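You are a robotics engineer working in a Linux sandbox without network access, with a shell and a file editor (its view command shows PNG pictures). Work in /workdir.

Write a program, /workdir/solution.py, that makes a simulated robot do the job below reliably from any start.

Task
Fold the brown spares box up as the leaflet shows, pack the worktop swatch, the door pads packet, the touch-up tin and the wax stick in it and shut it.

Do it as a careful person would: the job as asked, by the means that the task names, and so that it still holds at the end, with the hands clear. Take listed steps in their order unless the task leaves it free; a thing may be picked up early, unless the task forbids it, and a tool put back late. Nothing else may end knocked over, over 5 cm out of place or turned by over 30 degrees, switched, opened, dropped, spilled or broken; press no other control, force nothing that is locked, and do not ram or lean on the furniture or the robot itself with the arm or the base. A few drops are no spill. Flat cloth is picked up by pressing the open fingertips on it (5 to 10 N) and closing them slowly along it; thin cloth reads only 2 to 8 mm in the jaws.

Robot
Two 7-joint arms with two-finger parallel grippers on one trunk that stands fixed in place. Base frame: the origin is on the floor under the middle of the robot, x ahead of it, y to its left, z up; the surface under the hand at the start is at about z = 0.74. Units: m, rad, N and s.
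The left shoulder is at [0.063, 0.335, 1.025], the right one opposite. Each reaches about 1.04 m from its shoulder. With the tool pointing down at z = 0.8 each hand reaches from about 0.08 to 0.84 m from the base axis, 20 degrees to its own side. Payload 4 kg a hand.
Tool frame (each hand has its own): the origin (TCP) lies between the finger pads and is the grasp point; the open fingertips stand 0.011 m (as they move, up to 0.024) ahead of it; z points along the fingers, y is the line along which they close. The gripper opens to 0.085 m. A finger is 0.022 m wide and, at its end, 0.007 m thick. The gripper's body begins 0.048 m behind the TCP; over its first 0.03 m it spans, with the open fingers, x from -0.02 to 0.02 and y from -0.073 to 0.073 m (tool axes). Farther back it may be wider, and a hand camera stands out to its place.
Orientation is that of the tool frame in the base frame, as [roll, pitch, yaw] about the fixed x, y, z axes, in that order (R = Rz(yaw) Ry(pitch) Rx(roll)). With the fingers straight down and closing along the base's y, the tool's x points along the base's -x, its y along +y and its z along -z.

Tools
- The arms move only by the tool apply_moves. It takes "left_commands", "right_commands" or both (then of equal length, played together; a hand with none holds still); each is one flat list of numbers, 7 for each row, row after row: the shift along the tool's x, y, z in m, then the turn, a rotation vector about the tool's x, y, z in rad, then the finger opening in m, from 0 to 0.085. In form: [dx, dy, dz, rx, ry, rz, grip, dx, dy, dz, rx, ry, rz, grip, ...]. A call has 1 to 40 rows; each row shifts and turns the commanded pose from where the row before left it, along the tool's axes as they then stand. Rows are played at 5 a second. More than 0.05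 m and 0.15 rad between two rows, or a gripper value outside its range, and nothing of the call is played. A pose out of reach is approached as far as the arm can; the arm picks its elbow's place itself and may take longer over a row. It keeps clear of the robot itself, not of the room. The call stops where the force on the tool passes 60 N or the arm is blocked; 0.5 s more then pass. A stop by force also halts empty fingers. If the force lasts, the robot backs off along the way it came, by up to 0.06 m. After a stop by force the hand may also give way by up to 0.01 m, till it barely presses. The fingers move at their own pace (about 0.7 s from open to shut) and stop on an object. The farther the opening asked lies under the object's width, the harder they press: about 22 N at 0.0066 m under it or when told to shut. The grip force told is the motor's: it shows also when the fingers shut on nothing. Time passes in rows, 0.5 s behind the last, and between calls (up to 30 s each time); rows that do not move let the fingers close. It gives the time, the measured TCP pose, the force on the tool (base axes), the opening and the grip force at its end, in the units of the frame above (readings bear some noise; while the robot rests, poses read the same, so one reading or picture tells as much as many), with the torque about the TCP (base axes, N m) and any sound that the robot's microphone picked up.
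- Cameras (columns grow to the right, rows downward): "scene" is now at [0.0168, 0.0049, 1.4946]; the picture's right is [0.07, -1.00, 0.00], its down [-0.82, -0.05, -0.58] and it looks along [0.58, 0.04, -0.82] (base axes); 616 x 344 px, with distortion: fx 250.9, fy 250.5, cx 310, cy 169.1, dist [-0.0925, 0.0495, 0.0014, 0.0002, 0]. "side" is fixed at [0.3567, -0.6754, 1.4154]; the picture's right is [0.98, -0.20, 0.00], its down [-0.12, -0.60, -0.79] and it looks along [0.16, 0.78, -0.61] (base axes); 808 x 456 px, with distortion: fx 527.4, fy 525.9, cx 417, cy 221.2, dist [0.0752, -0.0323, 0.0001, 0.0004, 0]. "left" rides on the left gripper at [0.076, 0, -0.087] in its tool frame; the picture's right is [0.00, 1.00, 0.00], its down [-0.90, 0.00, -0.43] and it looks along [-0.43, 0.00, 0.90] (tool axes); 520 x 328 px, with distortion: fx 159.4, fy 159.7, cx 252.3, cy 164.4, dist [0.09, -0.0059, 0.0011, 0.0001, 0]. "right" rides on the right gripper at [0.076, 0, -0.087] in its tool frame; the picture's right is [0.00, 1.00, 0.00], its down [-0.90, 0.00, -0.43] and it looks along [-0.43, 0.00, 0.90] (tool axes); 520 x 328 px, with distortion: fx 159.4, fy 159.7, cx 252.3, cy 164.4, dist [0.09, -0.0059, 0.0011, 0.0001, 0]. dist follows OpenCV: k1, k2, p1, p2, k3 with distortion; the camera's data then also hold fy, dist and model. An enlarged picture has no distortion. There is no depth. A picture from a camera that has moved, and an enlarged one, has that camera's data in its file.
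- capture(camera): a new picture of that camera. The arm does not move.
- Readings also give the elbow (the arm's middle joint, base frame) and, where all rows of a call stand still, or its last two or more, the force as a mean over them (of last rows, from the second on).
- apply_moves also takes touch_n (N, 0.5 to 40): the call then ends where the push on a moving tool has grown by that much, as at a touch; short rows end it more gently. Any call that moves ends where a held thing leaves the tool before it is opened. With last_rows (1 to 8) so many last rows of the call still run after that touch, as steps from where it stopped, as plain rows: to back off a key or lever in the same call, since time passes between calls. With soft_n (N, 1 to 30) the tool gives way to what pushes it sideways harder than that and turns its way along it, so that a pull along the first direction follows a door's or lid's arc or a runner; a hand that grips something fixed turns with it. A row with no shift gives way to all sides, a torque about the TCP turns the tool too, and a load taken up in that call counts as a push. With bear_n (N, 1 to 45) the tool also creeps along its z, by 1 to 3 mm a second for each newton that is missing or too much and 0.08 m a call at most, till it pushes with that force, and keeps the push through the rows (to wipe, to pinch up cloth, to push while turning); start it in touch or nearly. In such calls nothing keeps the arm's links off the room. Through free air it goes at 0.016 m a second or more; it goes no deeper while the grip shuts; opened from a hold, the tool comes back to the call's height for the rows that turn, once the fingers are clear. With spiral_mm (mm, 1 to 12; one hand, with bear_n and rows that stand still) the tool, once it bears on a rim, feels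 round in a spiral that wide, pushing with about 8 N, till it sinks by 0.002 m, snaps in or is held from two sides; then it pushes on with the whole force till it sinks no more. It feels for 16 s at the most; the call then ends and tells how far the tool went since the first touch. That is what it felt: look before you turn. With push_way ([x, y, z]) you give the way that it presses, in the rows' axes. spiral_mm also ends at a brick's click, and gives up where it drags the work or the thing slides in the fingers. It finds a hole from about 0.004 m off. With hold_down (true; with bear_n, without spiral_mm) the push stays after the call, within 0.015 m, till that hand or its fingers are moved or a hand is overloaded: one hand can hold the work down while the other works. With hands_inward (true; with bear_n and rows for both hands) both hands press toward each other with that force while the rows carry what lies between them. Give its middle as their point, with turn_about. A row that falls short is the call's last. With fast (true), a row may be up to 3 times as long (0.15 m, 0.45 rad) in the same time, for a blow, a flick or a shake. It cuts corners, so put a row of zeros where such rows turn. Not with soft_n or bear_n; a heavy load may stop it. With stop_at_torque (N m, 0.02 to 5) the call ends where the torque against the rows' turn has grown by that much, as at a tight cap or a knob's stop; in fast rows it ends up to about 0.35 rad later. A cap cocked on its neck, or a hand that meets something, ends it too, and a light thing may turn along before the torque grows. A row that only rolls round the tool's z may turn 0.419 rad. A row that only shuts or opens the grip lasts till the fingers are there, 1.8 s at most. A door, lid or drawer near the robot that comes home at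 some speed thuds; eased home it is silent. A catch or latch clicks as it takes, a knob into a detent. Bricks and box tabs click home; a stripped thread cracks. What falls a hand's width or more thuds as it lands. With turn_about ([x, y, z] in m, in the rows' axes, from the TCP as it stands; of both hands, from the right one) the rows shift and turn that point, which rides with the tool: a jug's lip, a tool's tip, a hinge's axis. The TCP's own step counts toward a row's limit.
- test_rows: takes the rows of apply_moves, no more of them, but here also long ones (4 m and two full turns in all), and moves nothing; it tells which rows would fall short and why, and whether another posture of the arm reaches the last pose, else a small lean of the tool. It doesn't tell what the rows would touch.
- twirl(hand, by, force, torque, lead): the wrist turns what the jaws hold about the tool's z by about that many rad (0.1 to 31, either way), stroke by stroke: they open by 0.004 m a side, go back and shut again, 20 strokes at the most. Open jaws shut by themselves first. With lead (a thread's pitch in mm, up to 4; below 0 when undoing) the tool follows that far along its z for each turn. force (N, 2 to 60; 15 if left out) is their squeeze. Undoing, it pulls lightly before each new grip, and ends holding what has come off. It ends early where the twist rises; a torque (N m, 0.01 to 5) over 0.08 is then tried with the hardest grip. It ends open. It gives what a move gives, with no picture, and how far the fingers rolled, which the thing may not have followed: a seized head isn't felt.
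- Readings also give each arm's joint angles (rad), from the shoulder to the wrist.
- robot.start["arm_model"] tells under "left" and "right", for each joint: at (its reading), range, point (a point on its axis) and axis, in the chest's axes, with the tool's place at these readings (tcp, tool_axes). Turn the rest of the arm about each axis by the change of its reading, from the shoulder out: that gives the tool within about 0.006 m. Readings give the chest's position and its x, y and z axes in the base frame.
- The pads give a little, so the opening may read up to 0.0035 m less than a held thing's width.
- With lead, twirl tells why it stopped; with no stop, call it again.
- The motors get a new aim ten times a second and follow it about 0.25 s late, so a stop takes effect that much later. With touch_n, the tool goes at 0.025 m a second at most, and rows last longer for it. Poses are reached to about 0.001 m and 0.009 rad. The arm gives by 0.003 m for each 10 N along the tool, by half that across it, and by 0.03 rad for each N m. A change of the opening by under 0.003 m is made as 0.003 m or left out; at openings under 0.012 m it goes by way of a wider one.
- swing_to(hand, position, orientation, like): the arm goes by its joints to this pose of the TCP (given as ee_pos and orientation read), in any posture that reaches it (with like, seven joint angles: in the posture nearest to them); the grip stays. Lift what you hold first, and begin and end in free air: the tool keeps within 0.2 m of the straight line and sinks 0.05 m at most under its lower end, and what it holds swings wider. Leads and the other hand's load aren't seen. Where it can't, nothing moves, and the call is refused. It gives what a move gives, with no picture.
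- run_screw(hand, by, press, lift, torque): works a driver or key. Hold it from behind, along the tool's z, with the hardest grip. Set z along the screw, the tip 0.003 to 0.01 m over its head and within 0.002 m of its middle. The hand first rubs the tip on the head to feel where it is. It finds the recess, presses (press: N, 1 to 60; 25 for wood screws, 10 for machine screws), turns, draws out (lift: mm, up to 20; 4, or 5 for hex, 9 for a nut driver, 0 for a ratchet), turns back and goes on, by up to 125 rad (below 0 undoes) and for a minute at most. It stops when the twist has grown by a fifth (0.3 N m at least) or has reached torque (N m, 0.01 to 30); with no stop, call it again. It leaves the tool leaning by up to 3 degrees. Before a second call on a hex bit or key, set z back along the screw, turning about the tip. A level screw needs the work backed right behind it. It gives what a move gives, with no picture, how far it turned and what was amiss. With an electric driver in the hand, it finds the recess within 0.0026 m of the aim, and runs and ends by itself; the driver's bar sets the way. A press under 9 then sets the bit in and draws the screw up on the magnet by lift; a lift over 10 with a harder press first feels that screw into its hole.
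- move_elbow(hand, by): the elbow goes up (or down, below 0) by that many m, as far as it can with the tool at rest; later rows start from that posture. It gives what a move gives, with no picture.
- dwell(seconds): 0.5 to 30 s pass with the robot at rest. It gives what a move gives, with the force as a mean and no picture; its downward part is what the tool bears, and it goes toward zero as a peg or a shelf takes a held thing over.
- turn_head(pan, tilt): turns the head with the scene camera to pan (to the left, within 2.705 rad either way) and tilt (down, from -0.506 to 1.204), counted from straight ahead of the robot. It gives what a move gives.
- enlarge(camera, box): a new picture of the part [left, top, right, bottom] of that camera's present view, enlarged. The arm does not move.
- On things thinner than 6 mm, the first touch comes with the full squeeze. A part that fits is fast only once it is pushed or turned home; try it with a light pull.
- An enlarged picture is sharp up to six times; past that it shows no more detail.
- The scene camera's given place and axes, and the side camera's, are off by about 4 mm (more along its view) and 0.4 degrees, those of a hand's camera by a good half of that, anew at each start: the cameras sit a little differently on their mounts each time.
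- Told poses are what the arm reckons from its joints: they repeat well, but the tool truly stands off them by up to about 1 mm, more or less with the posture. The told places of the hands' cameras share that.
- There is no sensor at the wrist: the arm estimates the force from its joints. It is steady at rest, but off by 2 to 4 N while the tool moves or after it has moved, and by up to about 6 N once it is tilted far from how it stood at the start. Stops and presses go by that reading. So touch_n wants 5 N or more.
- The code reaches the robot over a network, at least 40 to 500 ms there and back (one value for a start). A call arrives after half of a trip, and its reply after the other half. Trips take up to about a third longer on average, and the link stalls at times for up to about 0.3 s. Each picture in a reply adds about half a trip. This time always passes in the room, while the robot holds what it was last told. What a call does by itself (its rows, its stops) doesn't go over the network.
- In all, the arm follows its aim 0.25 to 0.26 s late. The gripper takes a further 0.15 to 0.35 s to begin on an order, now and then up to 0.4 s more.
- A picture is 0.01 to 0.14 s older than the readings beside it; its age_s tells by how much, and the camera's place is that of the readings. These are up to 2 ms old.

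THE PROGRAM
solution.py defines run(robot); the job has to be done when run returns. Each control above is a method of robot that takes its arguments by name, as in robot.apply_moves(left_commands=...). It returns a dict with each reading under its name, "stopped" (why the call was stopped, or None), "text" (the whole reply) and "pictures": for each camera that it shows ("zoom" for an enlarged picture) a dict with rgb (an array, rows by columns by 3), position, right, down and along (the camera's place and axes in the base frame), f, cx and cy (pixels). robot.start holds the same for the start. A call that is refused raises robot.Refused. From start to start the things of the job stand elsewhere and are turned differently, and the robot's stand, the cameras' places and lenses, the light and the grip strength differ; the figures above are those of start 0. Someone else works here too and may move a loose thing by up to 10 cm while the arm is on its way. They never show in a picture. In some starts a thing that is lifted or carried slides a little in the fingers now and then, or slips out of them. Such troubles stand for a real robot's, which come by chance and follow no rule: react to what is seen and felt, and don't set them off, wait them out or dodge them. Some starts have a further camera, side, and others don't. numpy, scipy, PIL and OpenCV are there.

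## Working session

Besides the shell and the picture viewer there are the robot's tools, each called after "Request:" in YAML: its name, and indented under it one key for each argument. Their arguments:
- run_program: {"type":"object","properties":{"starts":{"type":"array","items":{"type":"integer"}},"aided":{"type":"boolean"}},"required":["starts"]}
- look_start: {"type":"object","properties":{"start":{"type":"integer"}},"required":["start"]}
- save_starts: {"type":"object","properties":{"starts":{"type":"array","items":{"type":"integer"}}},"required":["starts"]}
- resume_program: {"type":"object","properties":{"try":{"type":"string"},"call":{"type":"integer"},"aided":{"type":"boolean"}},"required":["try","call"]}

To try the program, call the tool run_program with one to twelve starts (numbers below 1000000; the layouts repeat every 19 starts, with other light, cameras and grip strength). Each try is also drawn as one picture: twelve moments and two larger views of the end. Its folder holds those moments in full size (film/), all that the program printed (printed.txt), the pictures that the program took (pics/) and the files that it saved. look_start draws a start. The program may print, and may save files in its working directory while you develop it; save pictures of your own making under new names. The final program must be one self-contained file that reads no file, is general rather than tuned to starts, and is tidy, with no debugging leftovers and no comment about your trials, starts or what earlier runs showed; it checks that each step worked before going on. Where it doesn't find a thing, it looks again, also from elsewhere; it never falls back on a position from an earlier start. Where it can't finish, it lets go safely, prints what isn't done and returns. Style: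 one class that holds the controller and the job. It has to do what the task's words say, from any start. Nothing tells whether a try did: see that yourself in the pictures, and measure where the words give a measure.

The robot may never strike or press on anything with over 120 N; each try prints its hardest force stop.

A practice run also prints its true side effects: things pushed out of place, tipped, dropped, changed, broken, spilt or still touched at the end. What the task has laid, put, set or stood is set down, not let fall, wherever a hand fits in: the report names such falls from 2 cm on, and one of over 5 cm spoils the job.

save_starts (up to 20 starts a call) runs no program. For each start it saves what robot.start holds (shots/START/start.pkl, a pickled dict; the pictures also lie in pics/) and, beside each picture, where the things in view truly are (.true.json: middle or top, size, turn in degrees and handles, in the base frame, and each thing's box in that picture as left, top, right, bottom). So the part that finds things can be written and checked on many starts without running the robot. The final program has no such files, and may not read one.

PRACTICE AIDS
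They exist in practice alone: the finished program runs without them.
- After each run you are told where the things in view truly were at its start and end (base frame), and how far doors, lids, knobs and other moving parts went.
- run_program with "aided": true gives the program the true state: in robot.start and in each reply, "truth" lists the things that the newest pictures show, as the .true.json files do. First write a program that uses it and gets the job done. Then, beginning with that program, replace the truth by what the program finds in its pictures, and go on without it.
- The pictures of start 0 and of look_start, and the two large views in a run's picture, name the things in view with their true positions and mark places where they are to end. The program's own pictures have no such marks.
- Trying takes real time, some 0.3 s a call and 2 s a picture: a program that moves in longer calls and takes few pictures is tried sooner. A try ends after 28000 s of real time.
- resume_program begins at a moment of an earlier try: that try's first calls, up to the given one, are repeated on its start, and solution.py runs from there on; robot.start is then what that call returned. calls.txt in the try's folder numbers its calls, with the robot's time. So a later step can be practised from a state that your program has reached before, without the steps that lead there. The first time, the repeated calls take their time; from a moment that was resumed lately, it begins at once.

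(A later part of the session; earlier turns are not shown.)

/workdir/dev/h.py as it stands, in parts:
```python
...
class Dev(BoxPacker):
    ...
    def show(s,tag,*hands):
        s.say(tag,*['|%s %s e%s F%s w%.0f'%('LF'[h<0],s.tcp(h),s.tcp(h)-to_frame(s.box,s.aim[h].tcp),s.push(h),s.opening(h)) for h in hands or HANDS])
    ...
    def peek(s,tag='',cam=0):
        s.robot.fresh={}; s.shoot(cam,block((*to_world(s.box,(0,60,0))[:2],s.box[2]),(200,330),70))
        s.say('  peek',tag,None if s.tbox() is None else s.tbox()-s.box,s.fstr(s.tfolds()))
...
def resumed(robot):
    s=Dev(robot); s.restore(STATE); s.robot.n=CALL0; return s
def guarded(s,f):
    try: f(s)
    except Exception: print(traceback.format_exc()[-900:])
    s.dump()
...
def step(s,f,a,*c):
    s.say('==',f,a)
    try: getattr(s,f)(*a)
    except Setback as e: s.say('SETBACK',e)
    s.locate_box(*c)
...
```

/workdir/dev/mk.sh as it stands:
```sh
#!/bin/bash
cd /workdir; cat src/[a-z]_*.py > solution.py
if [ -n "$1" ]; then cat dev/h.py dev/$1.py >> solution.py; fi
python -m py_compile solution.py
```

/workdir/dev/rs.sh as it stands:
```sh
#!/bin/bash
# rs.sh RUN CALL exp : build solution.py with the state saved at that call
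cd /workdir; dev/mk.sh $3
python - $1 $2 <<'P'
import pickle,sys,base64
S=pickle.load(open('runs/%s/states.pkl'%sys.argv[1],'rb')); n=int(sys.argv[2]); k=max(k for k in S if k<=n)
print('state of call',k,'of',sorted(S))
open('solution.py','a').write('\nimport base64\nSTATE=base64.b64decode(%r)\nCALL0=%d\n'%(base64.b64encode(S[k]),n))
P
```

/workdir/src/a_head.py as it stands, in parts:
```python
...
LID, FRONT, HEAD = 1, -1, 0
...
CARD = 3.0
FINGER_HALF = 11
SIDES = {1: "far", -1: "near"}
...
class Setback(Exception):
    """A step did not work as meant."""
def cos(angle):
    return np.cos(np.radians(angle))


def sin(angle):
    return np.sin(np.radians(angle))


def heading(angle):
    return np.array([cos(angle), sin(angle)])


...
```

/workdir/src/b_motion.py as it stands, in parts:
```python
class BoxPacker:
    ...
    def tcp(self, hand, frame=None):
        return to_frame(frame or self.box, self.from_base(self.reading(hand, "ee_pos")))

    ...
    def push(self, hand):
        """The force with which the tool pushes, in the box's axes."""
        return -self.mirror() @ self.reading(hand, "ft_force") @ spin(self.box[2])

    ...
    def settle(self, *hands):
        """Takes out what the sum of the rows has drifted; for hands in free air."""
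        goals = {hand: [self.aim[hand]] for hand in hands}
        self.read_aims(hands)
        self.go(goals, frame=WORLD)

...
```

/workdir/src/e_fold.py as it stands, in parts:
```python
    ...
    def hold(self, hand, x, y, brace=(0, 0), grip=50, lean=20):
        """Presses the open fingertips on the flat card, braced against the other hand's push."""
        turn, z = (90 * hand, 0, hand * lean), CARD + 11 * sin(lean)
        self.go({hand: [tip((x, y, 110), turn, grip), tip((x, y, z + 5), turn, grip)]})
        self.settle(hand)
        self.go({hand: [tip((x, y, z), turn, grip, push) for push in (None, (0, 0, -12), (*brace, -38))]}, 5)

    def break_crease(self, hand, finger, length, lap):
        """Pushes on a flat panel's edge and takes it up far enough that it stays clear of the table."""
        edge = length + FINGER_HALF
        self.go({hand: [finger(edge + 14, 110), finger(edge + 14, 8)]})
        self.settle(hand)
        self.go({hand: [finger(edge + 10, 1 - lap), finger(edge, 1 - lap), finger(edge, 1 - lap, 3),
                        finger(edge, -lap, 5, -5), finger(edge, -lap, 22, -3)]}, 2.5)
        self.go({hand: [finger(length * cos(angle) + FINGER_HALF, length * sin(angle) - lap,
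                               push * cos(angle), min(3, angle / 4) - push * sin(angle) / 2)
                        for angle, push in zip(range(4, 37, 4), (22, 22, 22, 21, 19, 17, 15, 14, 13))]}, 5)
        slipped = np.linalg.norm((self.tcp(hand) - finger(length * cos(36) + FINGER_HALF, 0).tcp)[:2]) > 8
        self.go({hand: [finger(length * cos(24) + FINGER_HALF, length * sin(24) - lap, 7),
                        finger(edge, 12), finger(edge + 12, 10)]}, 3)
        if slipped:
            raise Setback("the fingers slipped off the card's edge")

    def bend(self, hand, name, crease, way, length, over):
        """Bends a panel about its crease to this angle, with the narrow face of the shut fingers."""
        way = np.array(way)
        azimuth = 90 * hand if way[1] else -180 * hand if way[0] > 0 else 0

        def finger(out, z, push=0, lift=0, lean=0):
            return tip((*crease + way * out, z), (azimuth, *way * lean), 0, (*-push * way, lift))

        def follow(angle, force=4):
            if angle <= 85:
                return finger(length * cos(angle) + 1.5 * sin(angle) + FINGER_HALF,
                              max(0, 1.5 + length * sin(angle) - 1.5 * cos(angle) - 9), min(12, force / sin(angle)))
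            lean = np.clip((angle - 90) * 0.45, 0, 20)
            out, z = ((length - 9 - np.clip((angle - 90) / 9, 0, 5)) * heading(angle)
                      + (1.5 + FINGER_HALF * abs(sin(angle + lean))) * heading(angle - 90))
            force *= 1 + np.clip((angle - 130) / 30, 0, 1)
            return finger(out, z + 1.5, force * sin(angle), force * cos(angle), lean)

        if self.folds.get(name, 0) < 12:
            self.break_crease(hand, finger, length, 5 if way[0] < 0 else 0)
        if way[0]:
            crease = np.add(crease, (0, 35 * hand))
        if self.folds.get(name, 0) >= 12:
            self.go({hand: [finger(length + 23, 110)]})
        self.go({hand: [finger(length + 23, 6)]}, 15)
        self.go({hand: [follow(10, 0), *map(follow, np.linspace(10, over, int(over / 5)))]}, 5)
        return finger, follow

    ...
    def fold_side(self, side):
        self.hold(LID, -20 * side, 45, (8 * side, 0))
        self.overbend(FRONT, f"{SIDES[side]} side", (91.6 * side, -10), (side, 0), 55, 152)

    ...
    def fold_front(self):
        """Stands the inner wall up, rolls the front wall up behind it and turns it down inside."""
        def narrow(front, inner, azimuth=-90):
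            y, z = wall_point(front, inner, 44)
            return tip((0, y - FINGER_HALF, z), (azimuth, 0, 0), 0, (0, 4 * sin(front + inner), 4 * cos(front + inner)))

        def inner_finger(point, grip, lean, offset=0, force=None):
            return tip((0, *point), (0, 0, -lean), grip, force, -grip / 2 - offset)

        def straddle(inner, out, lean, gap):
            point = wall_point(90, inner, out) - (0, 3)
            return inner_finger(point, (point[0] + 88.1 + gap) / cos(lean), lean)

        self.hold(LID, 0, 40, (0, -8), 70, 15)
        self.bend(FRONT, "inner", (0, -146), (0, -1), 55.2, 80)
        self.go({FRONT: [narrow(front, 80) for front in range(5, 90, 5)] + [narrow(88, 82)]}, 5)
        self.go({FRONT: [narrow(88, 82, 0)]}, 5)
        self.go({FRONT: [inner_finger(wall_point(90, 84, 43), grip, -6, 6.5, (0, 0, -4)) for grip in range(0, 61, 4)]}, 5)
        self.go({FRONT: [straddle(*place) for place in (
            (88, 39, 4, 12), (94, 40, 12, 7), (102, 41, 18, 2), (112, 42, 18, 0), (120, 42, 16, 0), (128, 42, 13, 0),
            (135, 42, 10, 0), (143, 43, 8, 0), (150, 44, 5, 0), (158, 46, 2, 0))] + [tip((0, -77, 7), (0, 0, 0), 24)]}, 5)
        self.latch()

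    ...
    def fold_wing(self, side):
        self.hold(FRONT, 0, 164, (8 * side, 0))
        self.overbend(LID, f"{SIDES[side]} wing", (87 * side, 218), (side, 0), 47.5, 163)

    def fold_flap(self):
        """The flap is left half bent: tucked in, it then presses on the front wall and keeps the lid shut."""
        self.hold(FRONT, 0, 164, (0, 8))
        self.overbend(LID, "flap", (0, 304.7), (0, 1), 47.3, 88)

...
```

Request:
resume_program:
  try: "runs/051_start1907"
  call: 133
  aided: true

```text
start 1907: the program ran to its end; ended at 198 s after 23 calls; force stops 0; side effects: spares box is still touched; picture: runs/052_start1907/film.png
truly, at the start (base frame, m): brown spares box middle [0.552, 0.017, 0.741], turned 154.0 degrees; worktop swatch middle [0.72, 0.349, 0.75], turned -79.0 degrees; brown spares box inside top [0.551, 0.015, 0.743], turned 154.0 degrees; door pads packet middle [0.598, -0.31, 0.75], turned 44.0 degrees; touch-up tin middle [0.514, 0.268, 0.753], turned 5.0 degrees; wax stick middle [0.789, 0.141, 0.749], turned 139.0 degrees; brown spares box back wall middle [0.501, -0.085, 0.741], turned to -0.0 degrees (shut 90.0, open 0.0); brown spares box left back ear middle [0.609, -0.137, 0.741], turned to 0.0 degrees (shut 90.0, open 0.0); brown spares box lid middle [0.453, -0.183, 0.741], turned to -0.0 degrees (shut 90.0, open 0.0); brown spares box left lid wing middle [0.548, -0.234, 0.741], turned to 0.0 degrees (shut 90.0, open 0.0); brown spares box left side middle [0.659, -0.036, 0.741], turned to -0.0 degrees (shut 90.0, open 0.0); brown spares box right back ear middle [0.396, -0.031, 0.741], turned to 0.0 degrees (shut 90.0, open 0.0); brown spares box right lid wing middle [0.354, -0.138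, 0.741], turned to 0.0 degrees (shut 90.0, open 0.0); brown spares box lid flap middle [0.406, -0.276, 0.741], turned to 0.0 degrees (shut 90.0, open 0.0); brown spares box right side middle [0.446, 0.07, 0.741], turned to -0.0 degrees (shut 90.0, open 0.0); brown spares box right front ear middle [0.496, 0.171, 0.741], turned to -0.0 degrees (shut 90.0, open 0.0)
truly, at the end (base frame, m): brown spares box middle [0.524, 0.06, 0.741], turned 180.0 degrees; worktop swatch middle [0.709, 0.385, 0.75], turned -80.0 degrees; brown spares box inside top [0.524, 0.059, 0.743], turned 180.0 degrees; door pads packet middle [0.601, -0.4, 0.75], turned 44.0 degrees; touch-up tin middle [0.514, 0.38, 0.753], turned 5.0 degrees; wax stick middle [0.789, 0.141, 0.749], turned 139.0 degrees; brown spares box left side middle [0.643, 0.06, 0.742], turned to 0.0 degrees (shut 90.0, open 0.0); brown spares box back wall middle [0.523, -0.054, 0.742], turned to 0.0 degrees (shut 90.0, open 0.0); brown spares box right side middle [0.405, 0.061, 0.742], turned to 0.0 degrees (shut 90.0, open 0.0); brown spares box right back ear middle [0.404, -0.052, 0.742], turned to 0.0 degrees (shut 90.0, open 0.0); brown spares box left front ear middle [0.643, 0.172, 0.742], turned to 0.0 degrees (shut 90.0, open 0.0); brown spares box left back ear middle [0.642, -0.053, 0.742], turned to 0.1 degrees (shut 90.0, open 0.0); brown spares box front wall middle [0.524, 0.174, 0.742], turned to 0.1 degrees (shut 90.0, open 0.0); brown spares box lid middle [0.523, -0.163, 0.742], turned to -0.1 degrees (shut 90.0, open 0.0); brown spares box right front ear middle [0.405, 0.173, 0.742], turned to 0.0 degrees (shut 90.0, open 0.0); brown spares box right lid wing middle [0.414, -0.166, 0.742],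 turned to 0.1 degrees (shut 90.0, open 0.0)
truly, parts that move: brown spares box back wall turns from 90 (shut) to 0 (open) degrees: -0 at the start, -0 to 0.1 on the way, 0 at the end; brown spares box left back ear turns from 90 (shut) to 0 (open) degrees: 0 at the start, 0 to 0.1 on the way, 0.1 at the end; brown spares box lid turns from 90 (shut) to 0 (open) degrees: -0 at the start, -0.1 to -0 on the way, -0.1 at the end; brown spares box left lid wing turns from 90 (shut) to 0 (open) degrees: 0 at the start, 0 to 0.1 on the way, 0.1 at the end; brown spares box left side turns from 90 (shut) to 0 (open) degrees: -0 at the start, -0 to 15.7 on the way, 0 at the end; brown spares box right back ear turns from 90 (shut) to 0 (open) degrees: 0 at the start, 0 to 0 on the way, 0 at the end; brown spares box right lid wing turns from 90 (shut) to 0 (open) degrees: 0 at the start, 0 to 0.1 on the way, 0.1 at the end; brown spares box lid flap turns from 90 (shut) to 0 (open) degrees: 0 at the start, 0 to 0 on the way, 0 at the end
#136 t170 hold |L [-19.5  52.5  26. ] e[ 2.1 -5.7 23.7] F[  6.1  -1.4 -36.8] w52 |F [ -44.3 -188.9  234.9] e[-0.5  0.1  0.4] F[-1.  -1.  -0.2] w85
#137 t177 go |F [170.5 -10.8  31.1] e[-1.1 -0.8 -0.9] F[-0.6 -1.4 -1.6] w0
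#138 t178 go |F [172.1 -10.1  31.7] e[ 0.5 -0.1 -0.3] F[-0.3 -1.5 -0.5] w0
#139 t179  0 |F [167.8 -10.2  24.9] e[ 0.2 -0.2 -0.1] F[-1.3 -1.4 -0.7] w0
#140 t181  1 |F [157.7 -10.1  25.4] e[ 0.1 -0.1  0.4] F[-1.  -0.7  0.4] w0
#141 t182  2 |F [156.4 -10.4  24.1] e[ 1.  -0.4 -0. ] F[-1.2 -0.9 -0.9] w0
#142 t183  3 |F [156.1 -10.7  23.3] e[ 3.5 -0.1  4.8] F[-4.6 -2.1 -5.4] w0
#143 t185  4 |F [153.3 -13.4  23.6] e[12.4 -3.1  8.3] F[-18.9  -3.   -4.1] w0
#144 t186  0 |F [151.8 -14.7  24.7] e[10.  -4.8  2.9] F[-16.8  -1.1   0.8] w0
#145 t187  1 |F [151.5 -15.   28.7] e[ 9.9 -5.1  2.9] F[-17.2   0.6   2.4] w0
#146 t188  2 |F [150.5 -15.2  32.4] e[ 9.3 -5.3  2.5] F[-17.    0.7   1.2] w0
#147 t188  3 |F [149.9 -15.3  35.4] e[ 9.  -5.3  1.9] F[-16.2   1.2   1.2] w0
#148 t189  4 |F [149.1 -15.4  38.4] e[ 7.8 -5.3  0.9] F[-13.7   1.    1.6] w0
#149 t190  5 |F [141.9 -11.4  41.5] e[ 0.3 -1.4 -0.1] F[-0.5 -1.8  0.6] w0
#150 t191  6 |F [141.4 -10.9  45.1] e[-0.1 -0.8 -0.6] F[-0.6 -1.3  2.4] w0
#151 t192  7 |F [141.1 -10.8  50. ] e[ 0.6 -0.7  0.8] F[-1.2 -0.4  0. ] w0
#152 t193  8 |F [140.1 -11.1  52.7] e[ 0.8 -1.  -0. ] F[-2.3 -0.4  1. ] w0
#153 t195  0 |F [148.2 -11.   44.6] e[ 0.4 -1.   0.2] F[-0.5 -1.5 -0.9] w0
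#154 t196  1 |F [158.2 -10.8  36.3] e[ 0.6 -0.8  0.3] F[ 0.6 -1.8 -1.9] w0
#155 t198  2 |F [170.2  -9.9  34.1] e[0.6 0.1 0.1] F[ 1.3 -1.7 -0.2] w0
#156 t198   peek  [-4.8 -0.6 -1.9]
```

```bash
cd /workdir; python - <<'E'
s=open('src/e_fold.py').read()
a=s.index('    def break_crease('); b=s.index('    def bend(')
s=s[:a]+'''    def break_crease(self, hand, finger, way, length, lap):
        """Pushes on a flat panel's edge and takes it up far enough that it stays clear of the table.
        Gives how far the card has given way to the push."""
        def on_edge(angle, push, lift=6):
            force = push * heading(-angle) + lift * heading(90 - angle)
            return finger(edge + length * (cos(angle) - 1), length * sin(angle) - lap, *force)

        edge = length + FINGER_HALF
        self.go({hand: [finger(edge + 14, 110), finger(edge + 14, 8)]})
        self.settle(hand)
        self.go({hand: [finger(edge + 10, 1 - lap), finger(edge, 1 - lap), finger(edge, 1 - lap, 3),
                        on_edge(0, 5, -5), on_edge(0, BITE, -4)]}, 2.5)
        for _ in range(2):
            edge += np.clip((self.tcp(hand) - finger(edge, 0).tcp)[:2] @ way, -5, 0)
            self.go({hand: [on_edge(0, BITE, -4)]}, 2.5)
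        self.go({hand: [on_edge(angle, BITE, min(6, angle / 2)) for angle in range(4, 33, 4)]}, 5)
        if self.push(hand)[:2] @ way > -7:
            raise Setback("the fingers slipped off the card's edge")
        self.go({hand: [on_edge(26, 18, 3), on_edge(20, 12, 1), on_edge(15, 0, 0), finger(edge + 12, 10)]}, 3)
        return edge - length - FINGER_HALF

'''+s[b:]
s=s.replace('''            self.break_crease(hand, finger, length, 5 if way[0] < 0 else 0)
        if way[0]:
            crease = np.add(crease, (0, 35 * hand))
        if self.folds.get(name, 0) >= 12:
            self.go({hand: [finger(length + 23, 110)]})
''','''            crease = crease + way * self.break_crease(hand, finger, way, length, 5 if way[0] < 0 else 0) / 2
        else:
            self.go({hand: [finger(length + 23, 110)]})
        if way[0]:
            crease = np.add(crease, (0, 60 * hand))
''')
s=s.replace('self.hold(LID, -20 * side, 45, (8 * side, 0))','self.hold(LID, -20 * side, 28, (11 * side, 0))')
s=s.replace('(91.6 * side, -10)','(91.6 * side, 0)')
s=s.replace('self.hold(FRONT, 0, 164, (8 * side, 0))','self.hold(FRONT, 0, 182, (11 * side, 0))')
s=s.replace('(87 * side, 218)','(87 * side, 210)')
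s=s.replace('(0, -8), 70','(0, -11), 70').replace('164, (0, 8))','182, (0, 11))')
open('src/e_fold.py','w').write(s)
E
sed -i 's/^FINGER_HALF = 11/FINGER_HALF = 11\nBITE = 24/' src/a_head.py
cat >> dev/h.py <<'E'
def watch(s,hands=(),peek=None,below=5.1):
    g=s.go
    def go(ways,step=40,frame=None,**o):
        r=g(ways,step,frame,**o)
        if step<below:
            s.show('go',*(hands or ways))
            if peek is not None: s.peek('',peek)
        return r
    s.go=go
E
cat > dev/x5.py <<'E'
Dev.rough_folds=truefolds
def job(s):
    watch(s,peek=0)
    step(s,'fold_side',(1,),'far side')
    step(s,'fold_wing',(1,),'far wing')
def run(robot): guarded(resumed(robot),job)
E
dev/rs.sh 051_start1907 133 x5
```

```text
state of call 133 of [133, 152, 171, 183, 195, 207, 219, 249, 269, 288, 307, 324]
```

Request:
resume_program:
  try: "runs/051_start1907"
  call: 133
  aided: true

```text
start 1907: the program ran to its end; ended at 281 s after 56 calls; force stops 0; side effects: none; picture: runs/053_start1907/film.png
truly, at the start (base frame, m): brown spares box middle [0.552, 0.017, 0.741], turned 154.0 degrees; worktop swatch middle [0.72, 0.349, 0.75], turned -79.0 degrees; brown spares box inside top [0.551, 0.015, 0.743], turned 154.0 degrees; door pads packet middle [0.598, -0.31, 0.75], turned 44.0 degrees; touch-up tin middle [0.514, 0.268, 0.753], turned 5.0 degrees; wax stick middle [0.789, 0.141, 0.749], turned 139.0 degrees; brown spares box back wall middle [0.501, -0.085, 0.741], turned to -0.0 degrees (shut 90.0, open 0.0); brown spares box left back ear middle [0.609, -0.137, 0.741], turned to 0.0 degrees (shut 90.0, open 0.0); brown spares box lid middle [0.453, -0.183, 0.741], turned to -0.0 degrees (shut 90.0, open 0.0); brown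 spares box left lid wing middle [0.548, -0.234, 0.741], turned to 0.0 degrees (shut 90.0, open 0.0); brown spares box left side middle [0.659, -0.036, 0.741], turned to -0.0 degrees (shut 90.0, open 0.0); brown spares box right back ear middle [0.396, -0.031, 0.741], turned to 0.0 degrees (shut 90.0, open 0.0); brown spares box right lid wing middle [0.354, -0.138, 0.741], turned to 0.0 degrees (shut 90.0, open 0.0); brown spares box lid flap middle [0.406, -0.276, 0.741], turned to 0.0 degrees (shut 90.0, open 0.0); brown spares box right side middle [0.446, 0.07, 0.741], turned to -0.0 degrees (shut 90.0, open 0.0); brown spares box right front ear middle [0.496, 0.171, 0.741], turned to -0.0 degrees (shut 90.0, open 0.0)
truly, at the end (base frame, m): brown spares box middle [0.521, 0.06, 0.742], turned 179.0 degrees; worktop swatch middle [0.709, 0.385, 0.75], turned -80.0 degrees; brown spares box inside top [0.521, 0.058, 0.743], turned 179.0 degrees; door pads packet middle [0.601, -0.4, 0.75], turned 44.0 degrees; touch-up tin middle [0.514, 0.38, 0.753], turned 5.0 degrees; wax stick middle [0.789, 0.141, 0.749], turned 139.0 degrees; brown spares box lid flap middle [0.513, -0.267, 0.742], turned to 0.0 degrees (shut 90.0, open 0.0); brown spares box inner wall middle [0.526, 0.236, 0.742], turned to -0.0 degrees (shut 90.0, open 0.0); brown spares box wall top middle [0.525, 0.205, 0.742], turned to -0.0 degrees (shut 90.0, open 0.0); brown spares box front wall middle [0.524, 0.174, 0.742], turned to 0.0 degrees (shut 90.0, open 0.0); brown spares box lid middle [0.516, -0.163, 0.741], turned to 0.0 degrees (shut 90.0, open 0.0); brown spares box left lid wing middle [0.601, -0.169, 0.763], turned to 93.1 degrees (shut 90.0, open 0.0); brown spares box left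 front ear middle [0.624, 0.17, 0.768], turned to -10.1 degrees (shut 90.0, open 0.0); brown spares box right front ear middle [0.405, 0.176, 0.742], turned to 0.0 degrees (shut 90.0, open 0.0); brown spares box right lid wing middle [0.407, -0.164, 0.742], turned to 0.2 degrees (shut 90.0, open 0.0); brown spares box back wall middle [0.518, -0.054, 0.742], turned to -0.0 degrees (shut 90.0, open 0.0)
truly, parts that move: brown spares box back wall turns from 90 (shut) to 0 (open) degrees: -0 at the start, -0.1 to -0 on the way, -0 at the end; brown spares box left back ear turns from 90 (shut) to 0 (open) degrees: 0 at the start, -26.6 to 0.1 on the way, -10.1 at the end; brown spares box lid turns from 90 (shut) to 0 (open) degrees: -0 at the start, -0.1 to 0.1 on the way, 0 at the end; brown spares box left lid wing turns from 90 (shut) to 0 (open) degrees: 0 at the start, 0 to 162.3 on the way, 93.1 at the end; brown spares box left side turns from 90 (shut) to 0 (open) degrees: -0 at the start, -0 to 146 on the way, 82.5 at the end; brown spares box right back ear turns from 90 (shut) to 0 (open) degrees: 0 at the start, 0 to 0 on the way, 0 at the end; brown spares box right lid wing turns from 90 (shut) to 0 (open) degrees: 0 at the start, 0 to 0.2 on the way, 0.2 at the end; brown spares box lid flap turns from 90 (shut) to 0 (open) degrees: 0 at the start, 0 to 0 on the way, 0 at the end
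#133 t163 == fold_side (1,)
#136 t171 go |L [-18.7  35.2  26. ] e[ 0.8 -6.3 23.6] F[  7.8  -1.1 -35.3] w53
#137 t171   peek  [-1.8  0.4  0.1] 
#140 t183 go |F [153.2  -2.9  23.9] e[14.  -2.4 10. ] F[-20.6  -2.9  -6.1] w0
#141 t183   peek  [-3.8 -0.6 -0.9] 
#142 t184 go |F [151.2  -4.5  23.8] e[16.5 -4.1  9.9] F[-24.5  -1.8  -6.2] w0
#143 t184   peek  [-4.8 -0.6 -0.9] 
#144 t185 go |F [149.7  -5.1  23.7] e[16.9 -4.6  9.7] F[-25.5  -1.8  -6.1] w0
#145 t185   peek  [-6.8 -0.6 -1.9] 
#146 t188 go |F [140.3  -6.4  52.2] e[16.6 -5.5 11.7] F[-24.1   1.2  -6.6] w0
#147 t188   peek  [-8.8 -0.6 -1.9] fs=31
#148 t192 go |F [162.8  -0.3  33.8] e[-0.4 -0.3 -0.2] F[ 0.9 -1.9 -0.6] w0
#149 t192   peek  [-7.8 -0.6 -1.9] fs=11
#151 t201 go |F [ 63.  -60.   49.2] e[5.  0.6 8.2] F[ -7.7  -2.3 -11.7] w0
#152 t201   peek  [-7.8 -1.6 -1.9] fbe=-16 ffe=-16 fs=143
#161 t220 box [523.5 -61.5  -0.4] err [ 2.5 -0.5 -0.4] est fs=84 | true fbe=-10 ffe=-10 fs=83
#161 t220 == fold_wing (1,)
#164 t228 go |F [  1.1 173.7  24.9] e[ 1.   6.5 25.7] F[  5.3   0.6 -34.8] w52
#165 t228   peek  [-2.5  0.5  0.4] fbe=-10 fs=83
#168 t241 go |L [141.6 210.7  24.9] e[14.4  0.3 10.5] F[-22.6   2.4  -7.5] w0
#169 t241   peek  [-2.5  0.5  0.4] fbe=-10 fs=83
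#170 t242 go |L [138.9 212.7  25. ] e[15.8  2.3 10.6] F[-24.4   0.8  -6.6] w0
#171 t242   peek  [-2.5  0.5  0.4] fbe=-10 fs=83
#172 t243 go |L [137.7 213.4  25.3] e[17.2  3.1 10.8] F[-24.6  -0.4  -6.5] w0
#173 t243   peek  [-2.5  0.5  1.4] fbe=-10 fs=83
#174 t246 go |L [128.6 215.1  48.2] e[15.9  4.5 11. ] F[-23.7  -2.5  -7.5] w0
#175 t246   peek  [-2.5  1.5  1.4] fbe=-10 fs=83 fw=30
#176 t251 go |L [151.4 209.3  34.8] e[ 0.4 -0.7  0.8] F[ 0.2 -0.3  1.1] w0
#177 t251   peek  [-2.5  1.5  1.4] fbe=-10 fs=83 fw=12
#179 t261 go |L [ 58.4 268.7  34.7] e[ 1.4 -1.7  4.4] F[-0.1  0.7 -7.8] w0
#180 t261   peek  [-2.5  1.5  2.4] fbe=-10 fs=83 fw=161
#189 t280 box [522.8 -60.5   1.4] err [ 1.8 -0.5  0.4] est fw=93 | true fbe=-10 ffe=-10 fs=82 fw=93
```

```bash
cd /workdir; ls; ls src dev; wc -l src/*.py
```

```text
__pycache__
dev
pics
runs
shots
solution.py
src
start0
dev:
e1.py
e10.py
e11.py
e12.py
e13.py
e14.py
e15.py
e16.py
e17.py
e18.py
e2.py
e3.py
e4.py
e5.py
e6.py
e7.py
e8.py
e9.py
fitk.py
h.py
lay.py
lay2.py
lib.py
mk.sh
mont.py
p.sh
plan.png
plan.py
rs.sh
rv.py
st.py
st_ok044.py
st_old.py
stat.py
t1.py
t2.py
t3.py
t4.py
util.py
vv.py
x1.py
x2.py
x3.py
x4.py
x5.py

src:
a_head.py
b_motion.py
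c_cam.py
d_items.py
e_fold.py
  349 src/a_head.py
  169 src/b_motion.py
  119 src/c_cam.py
  131 src/d_items.py
  169 src/e_fold.py
  937 total
```

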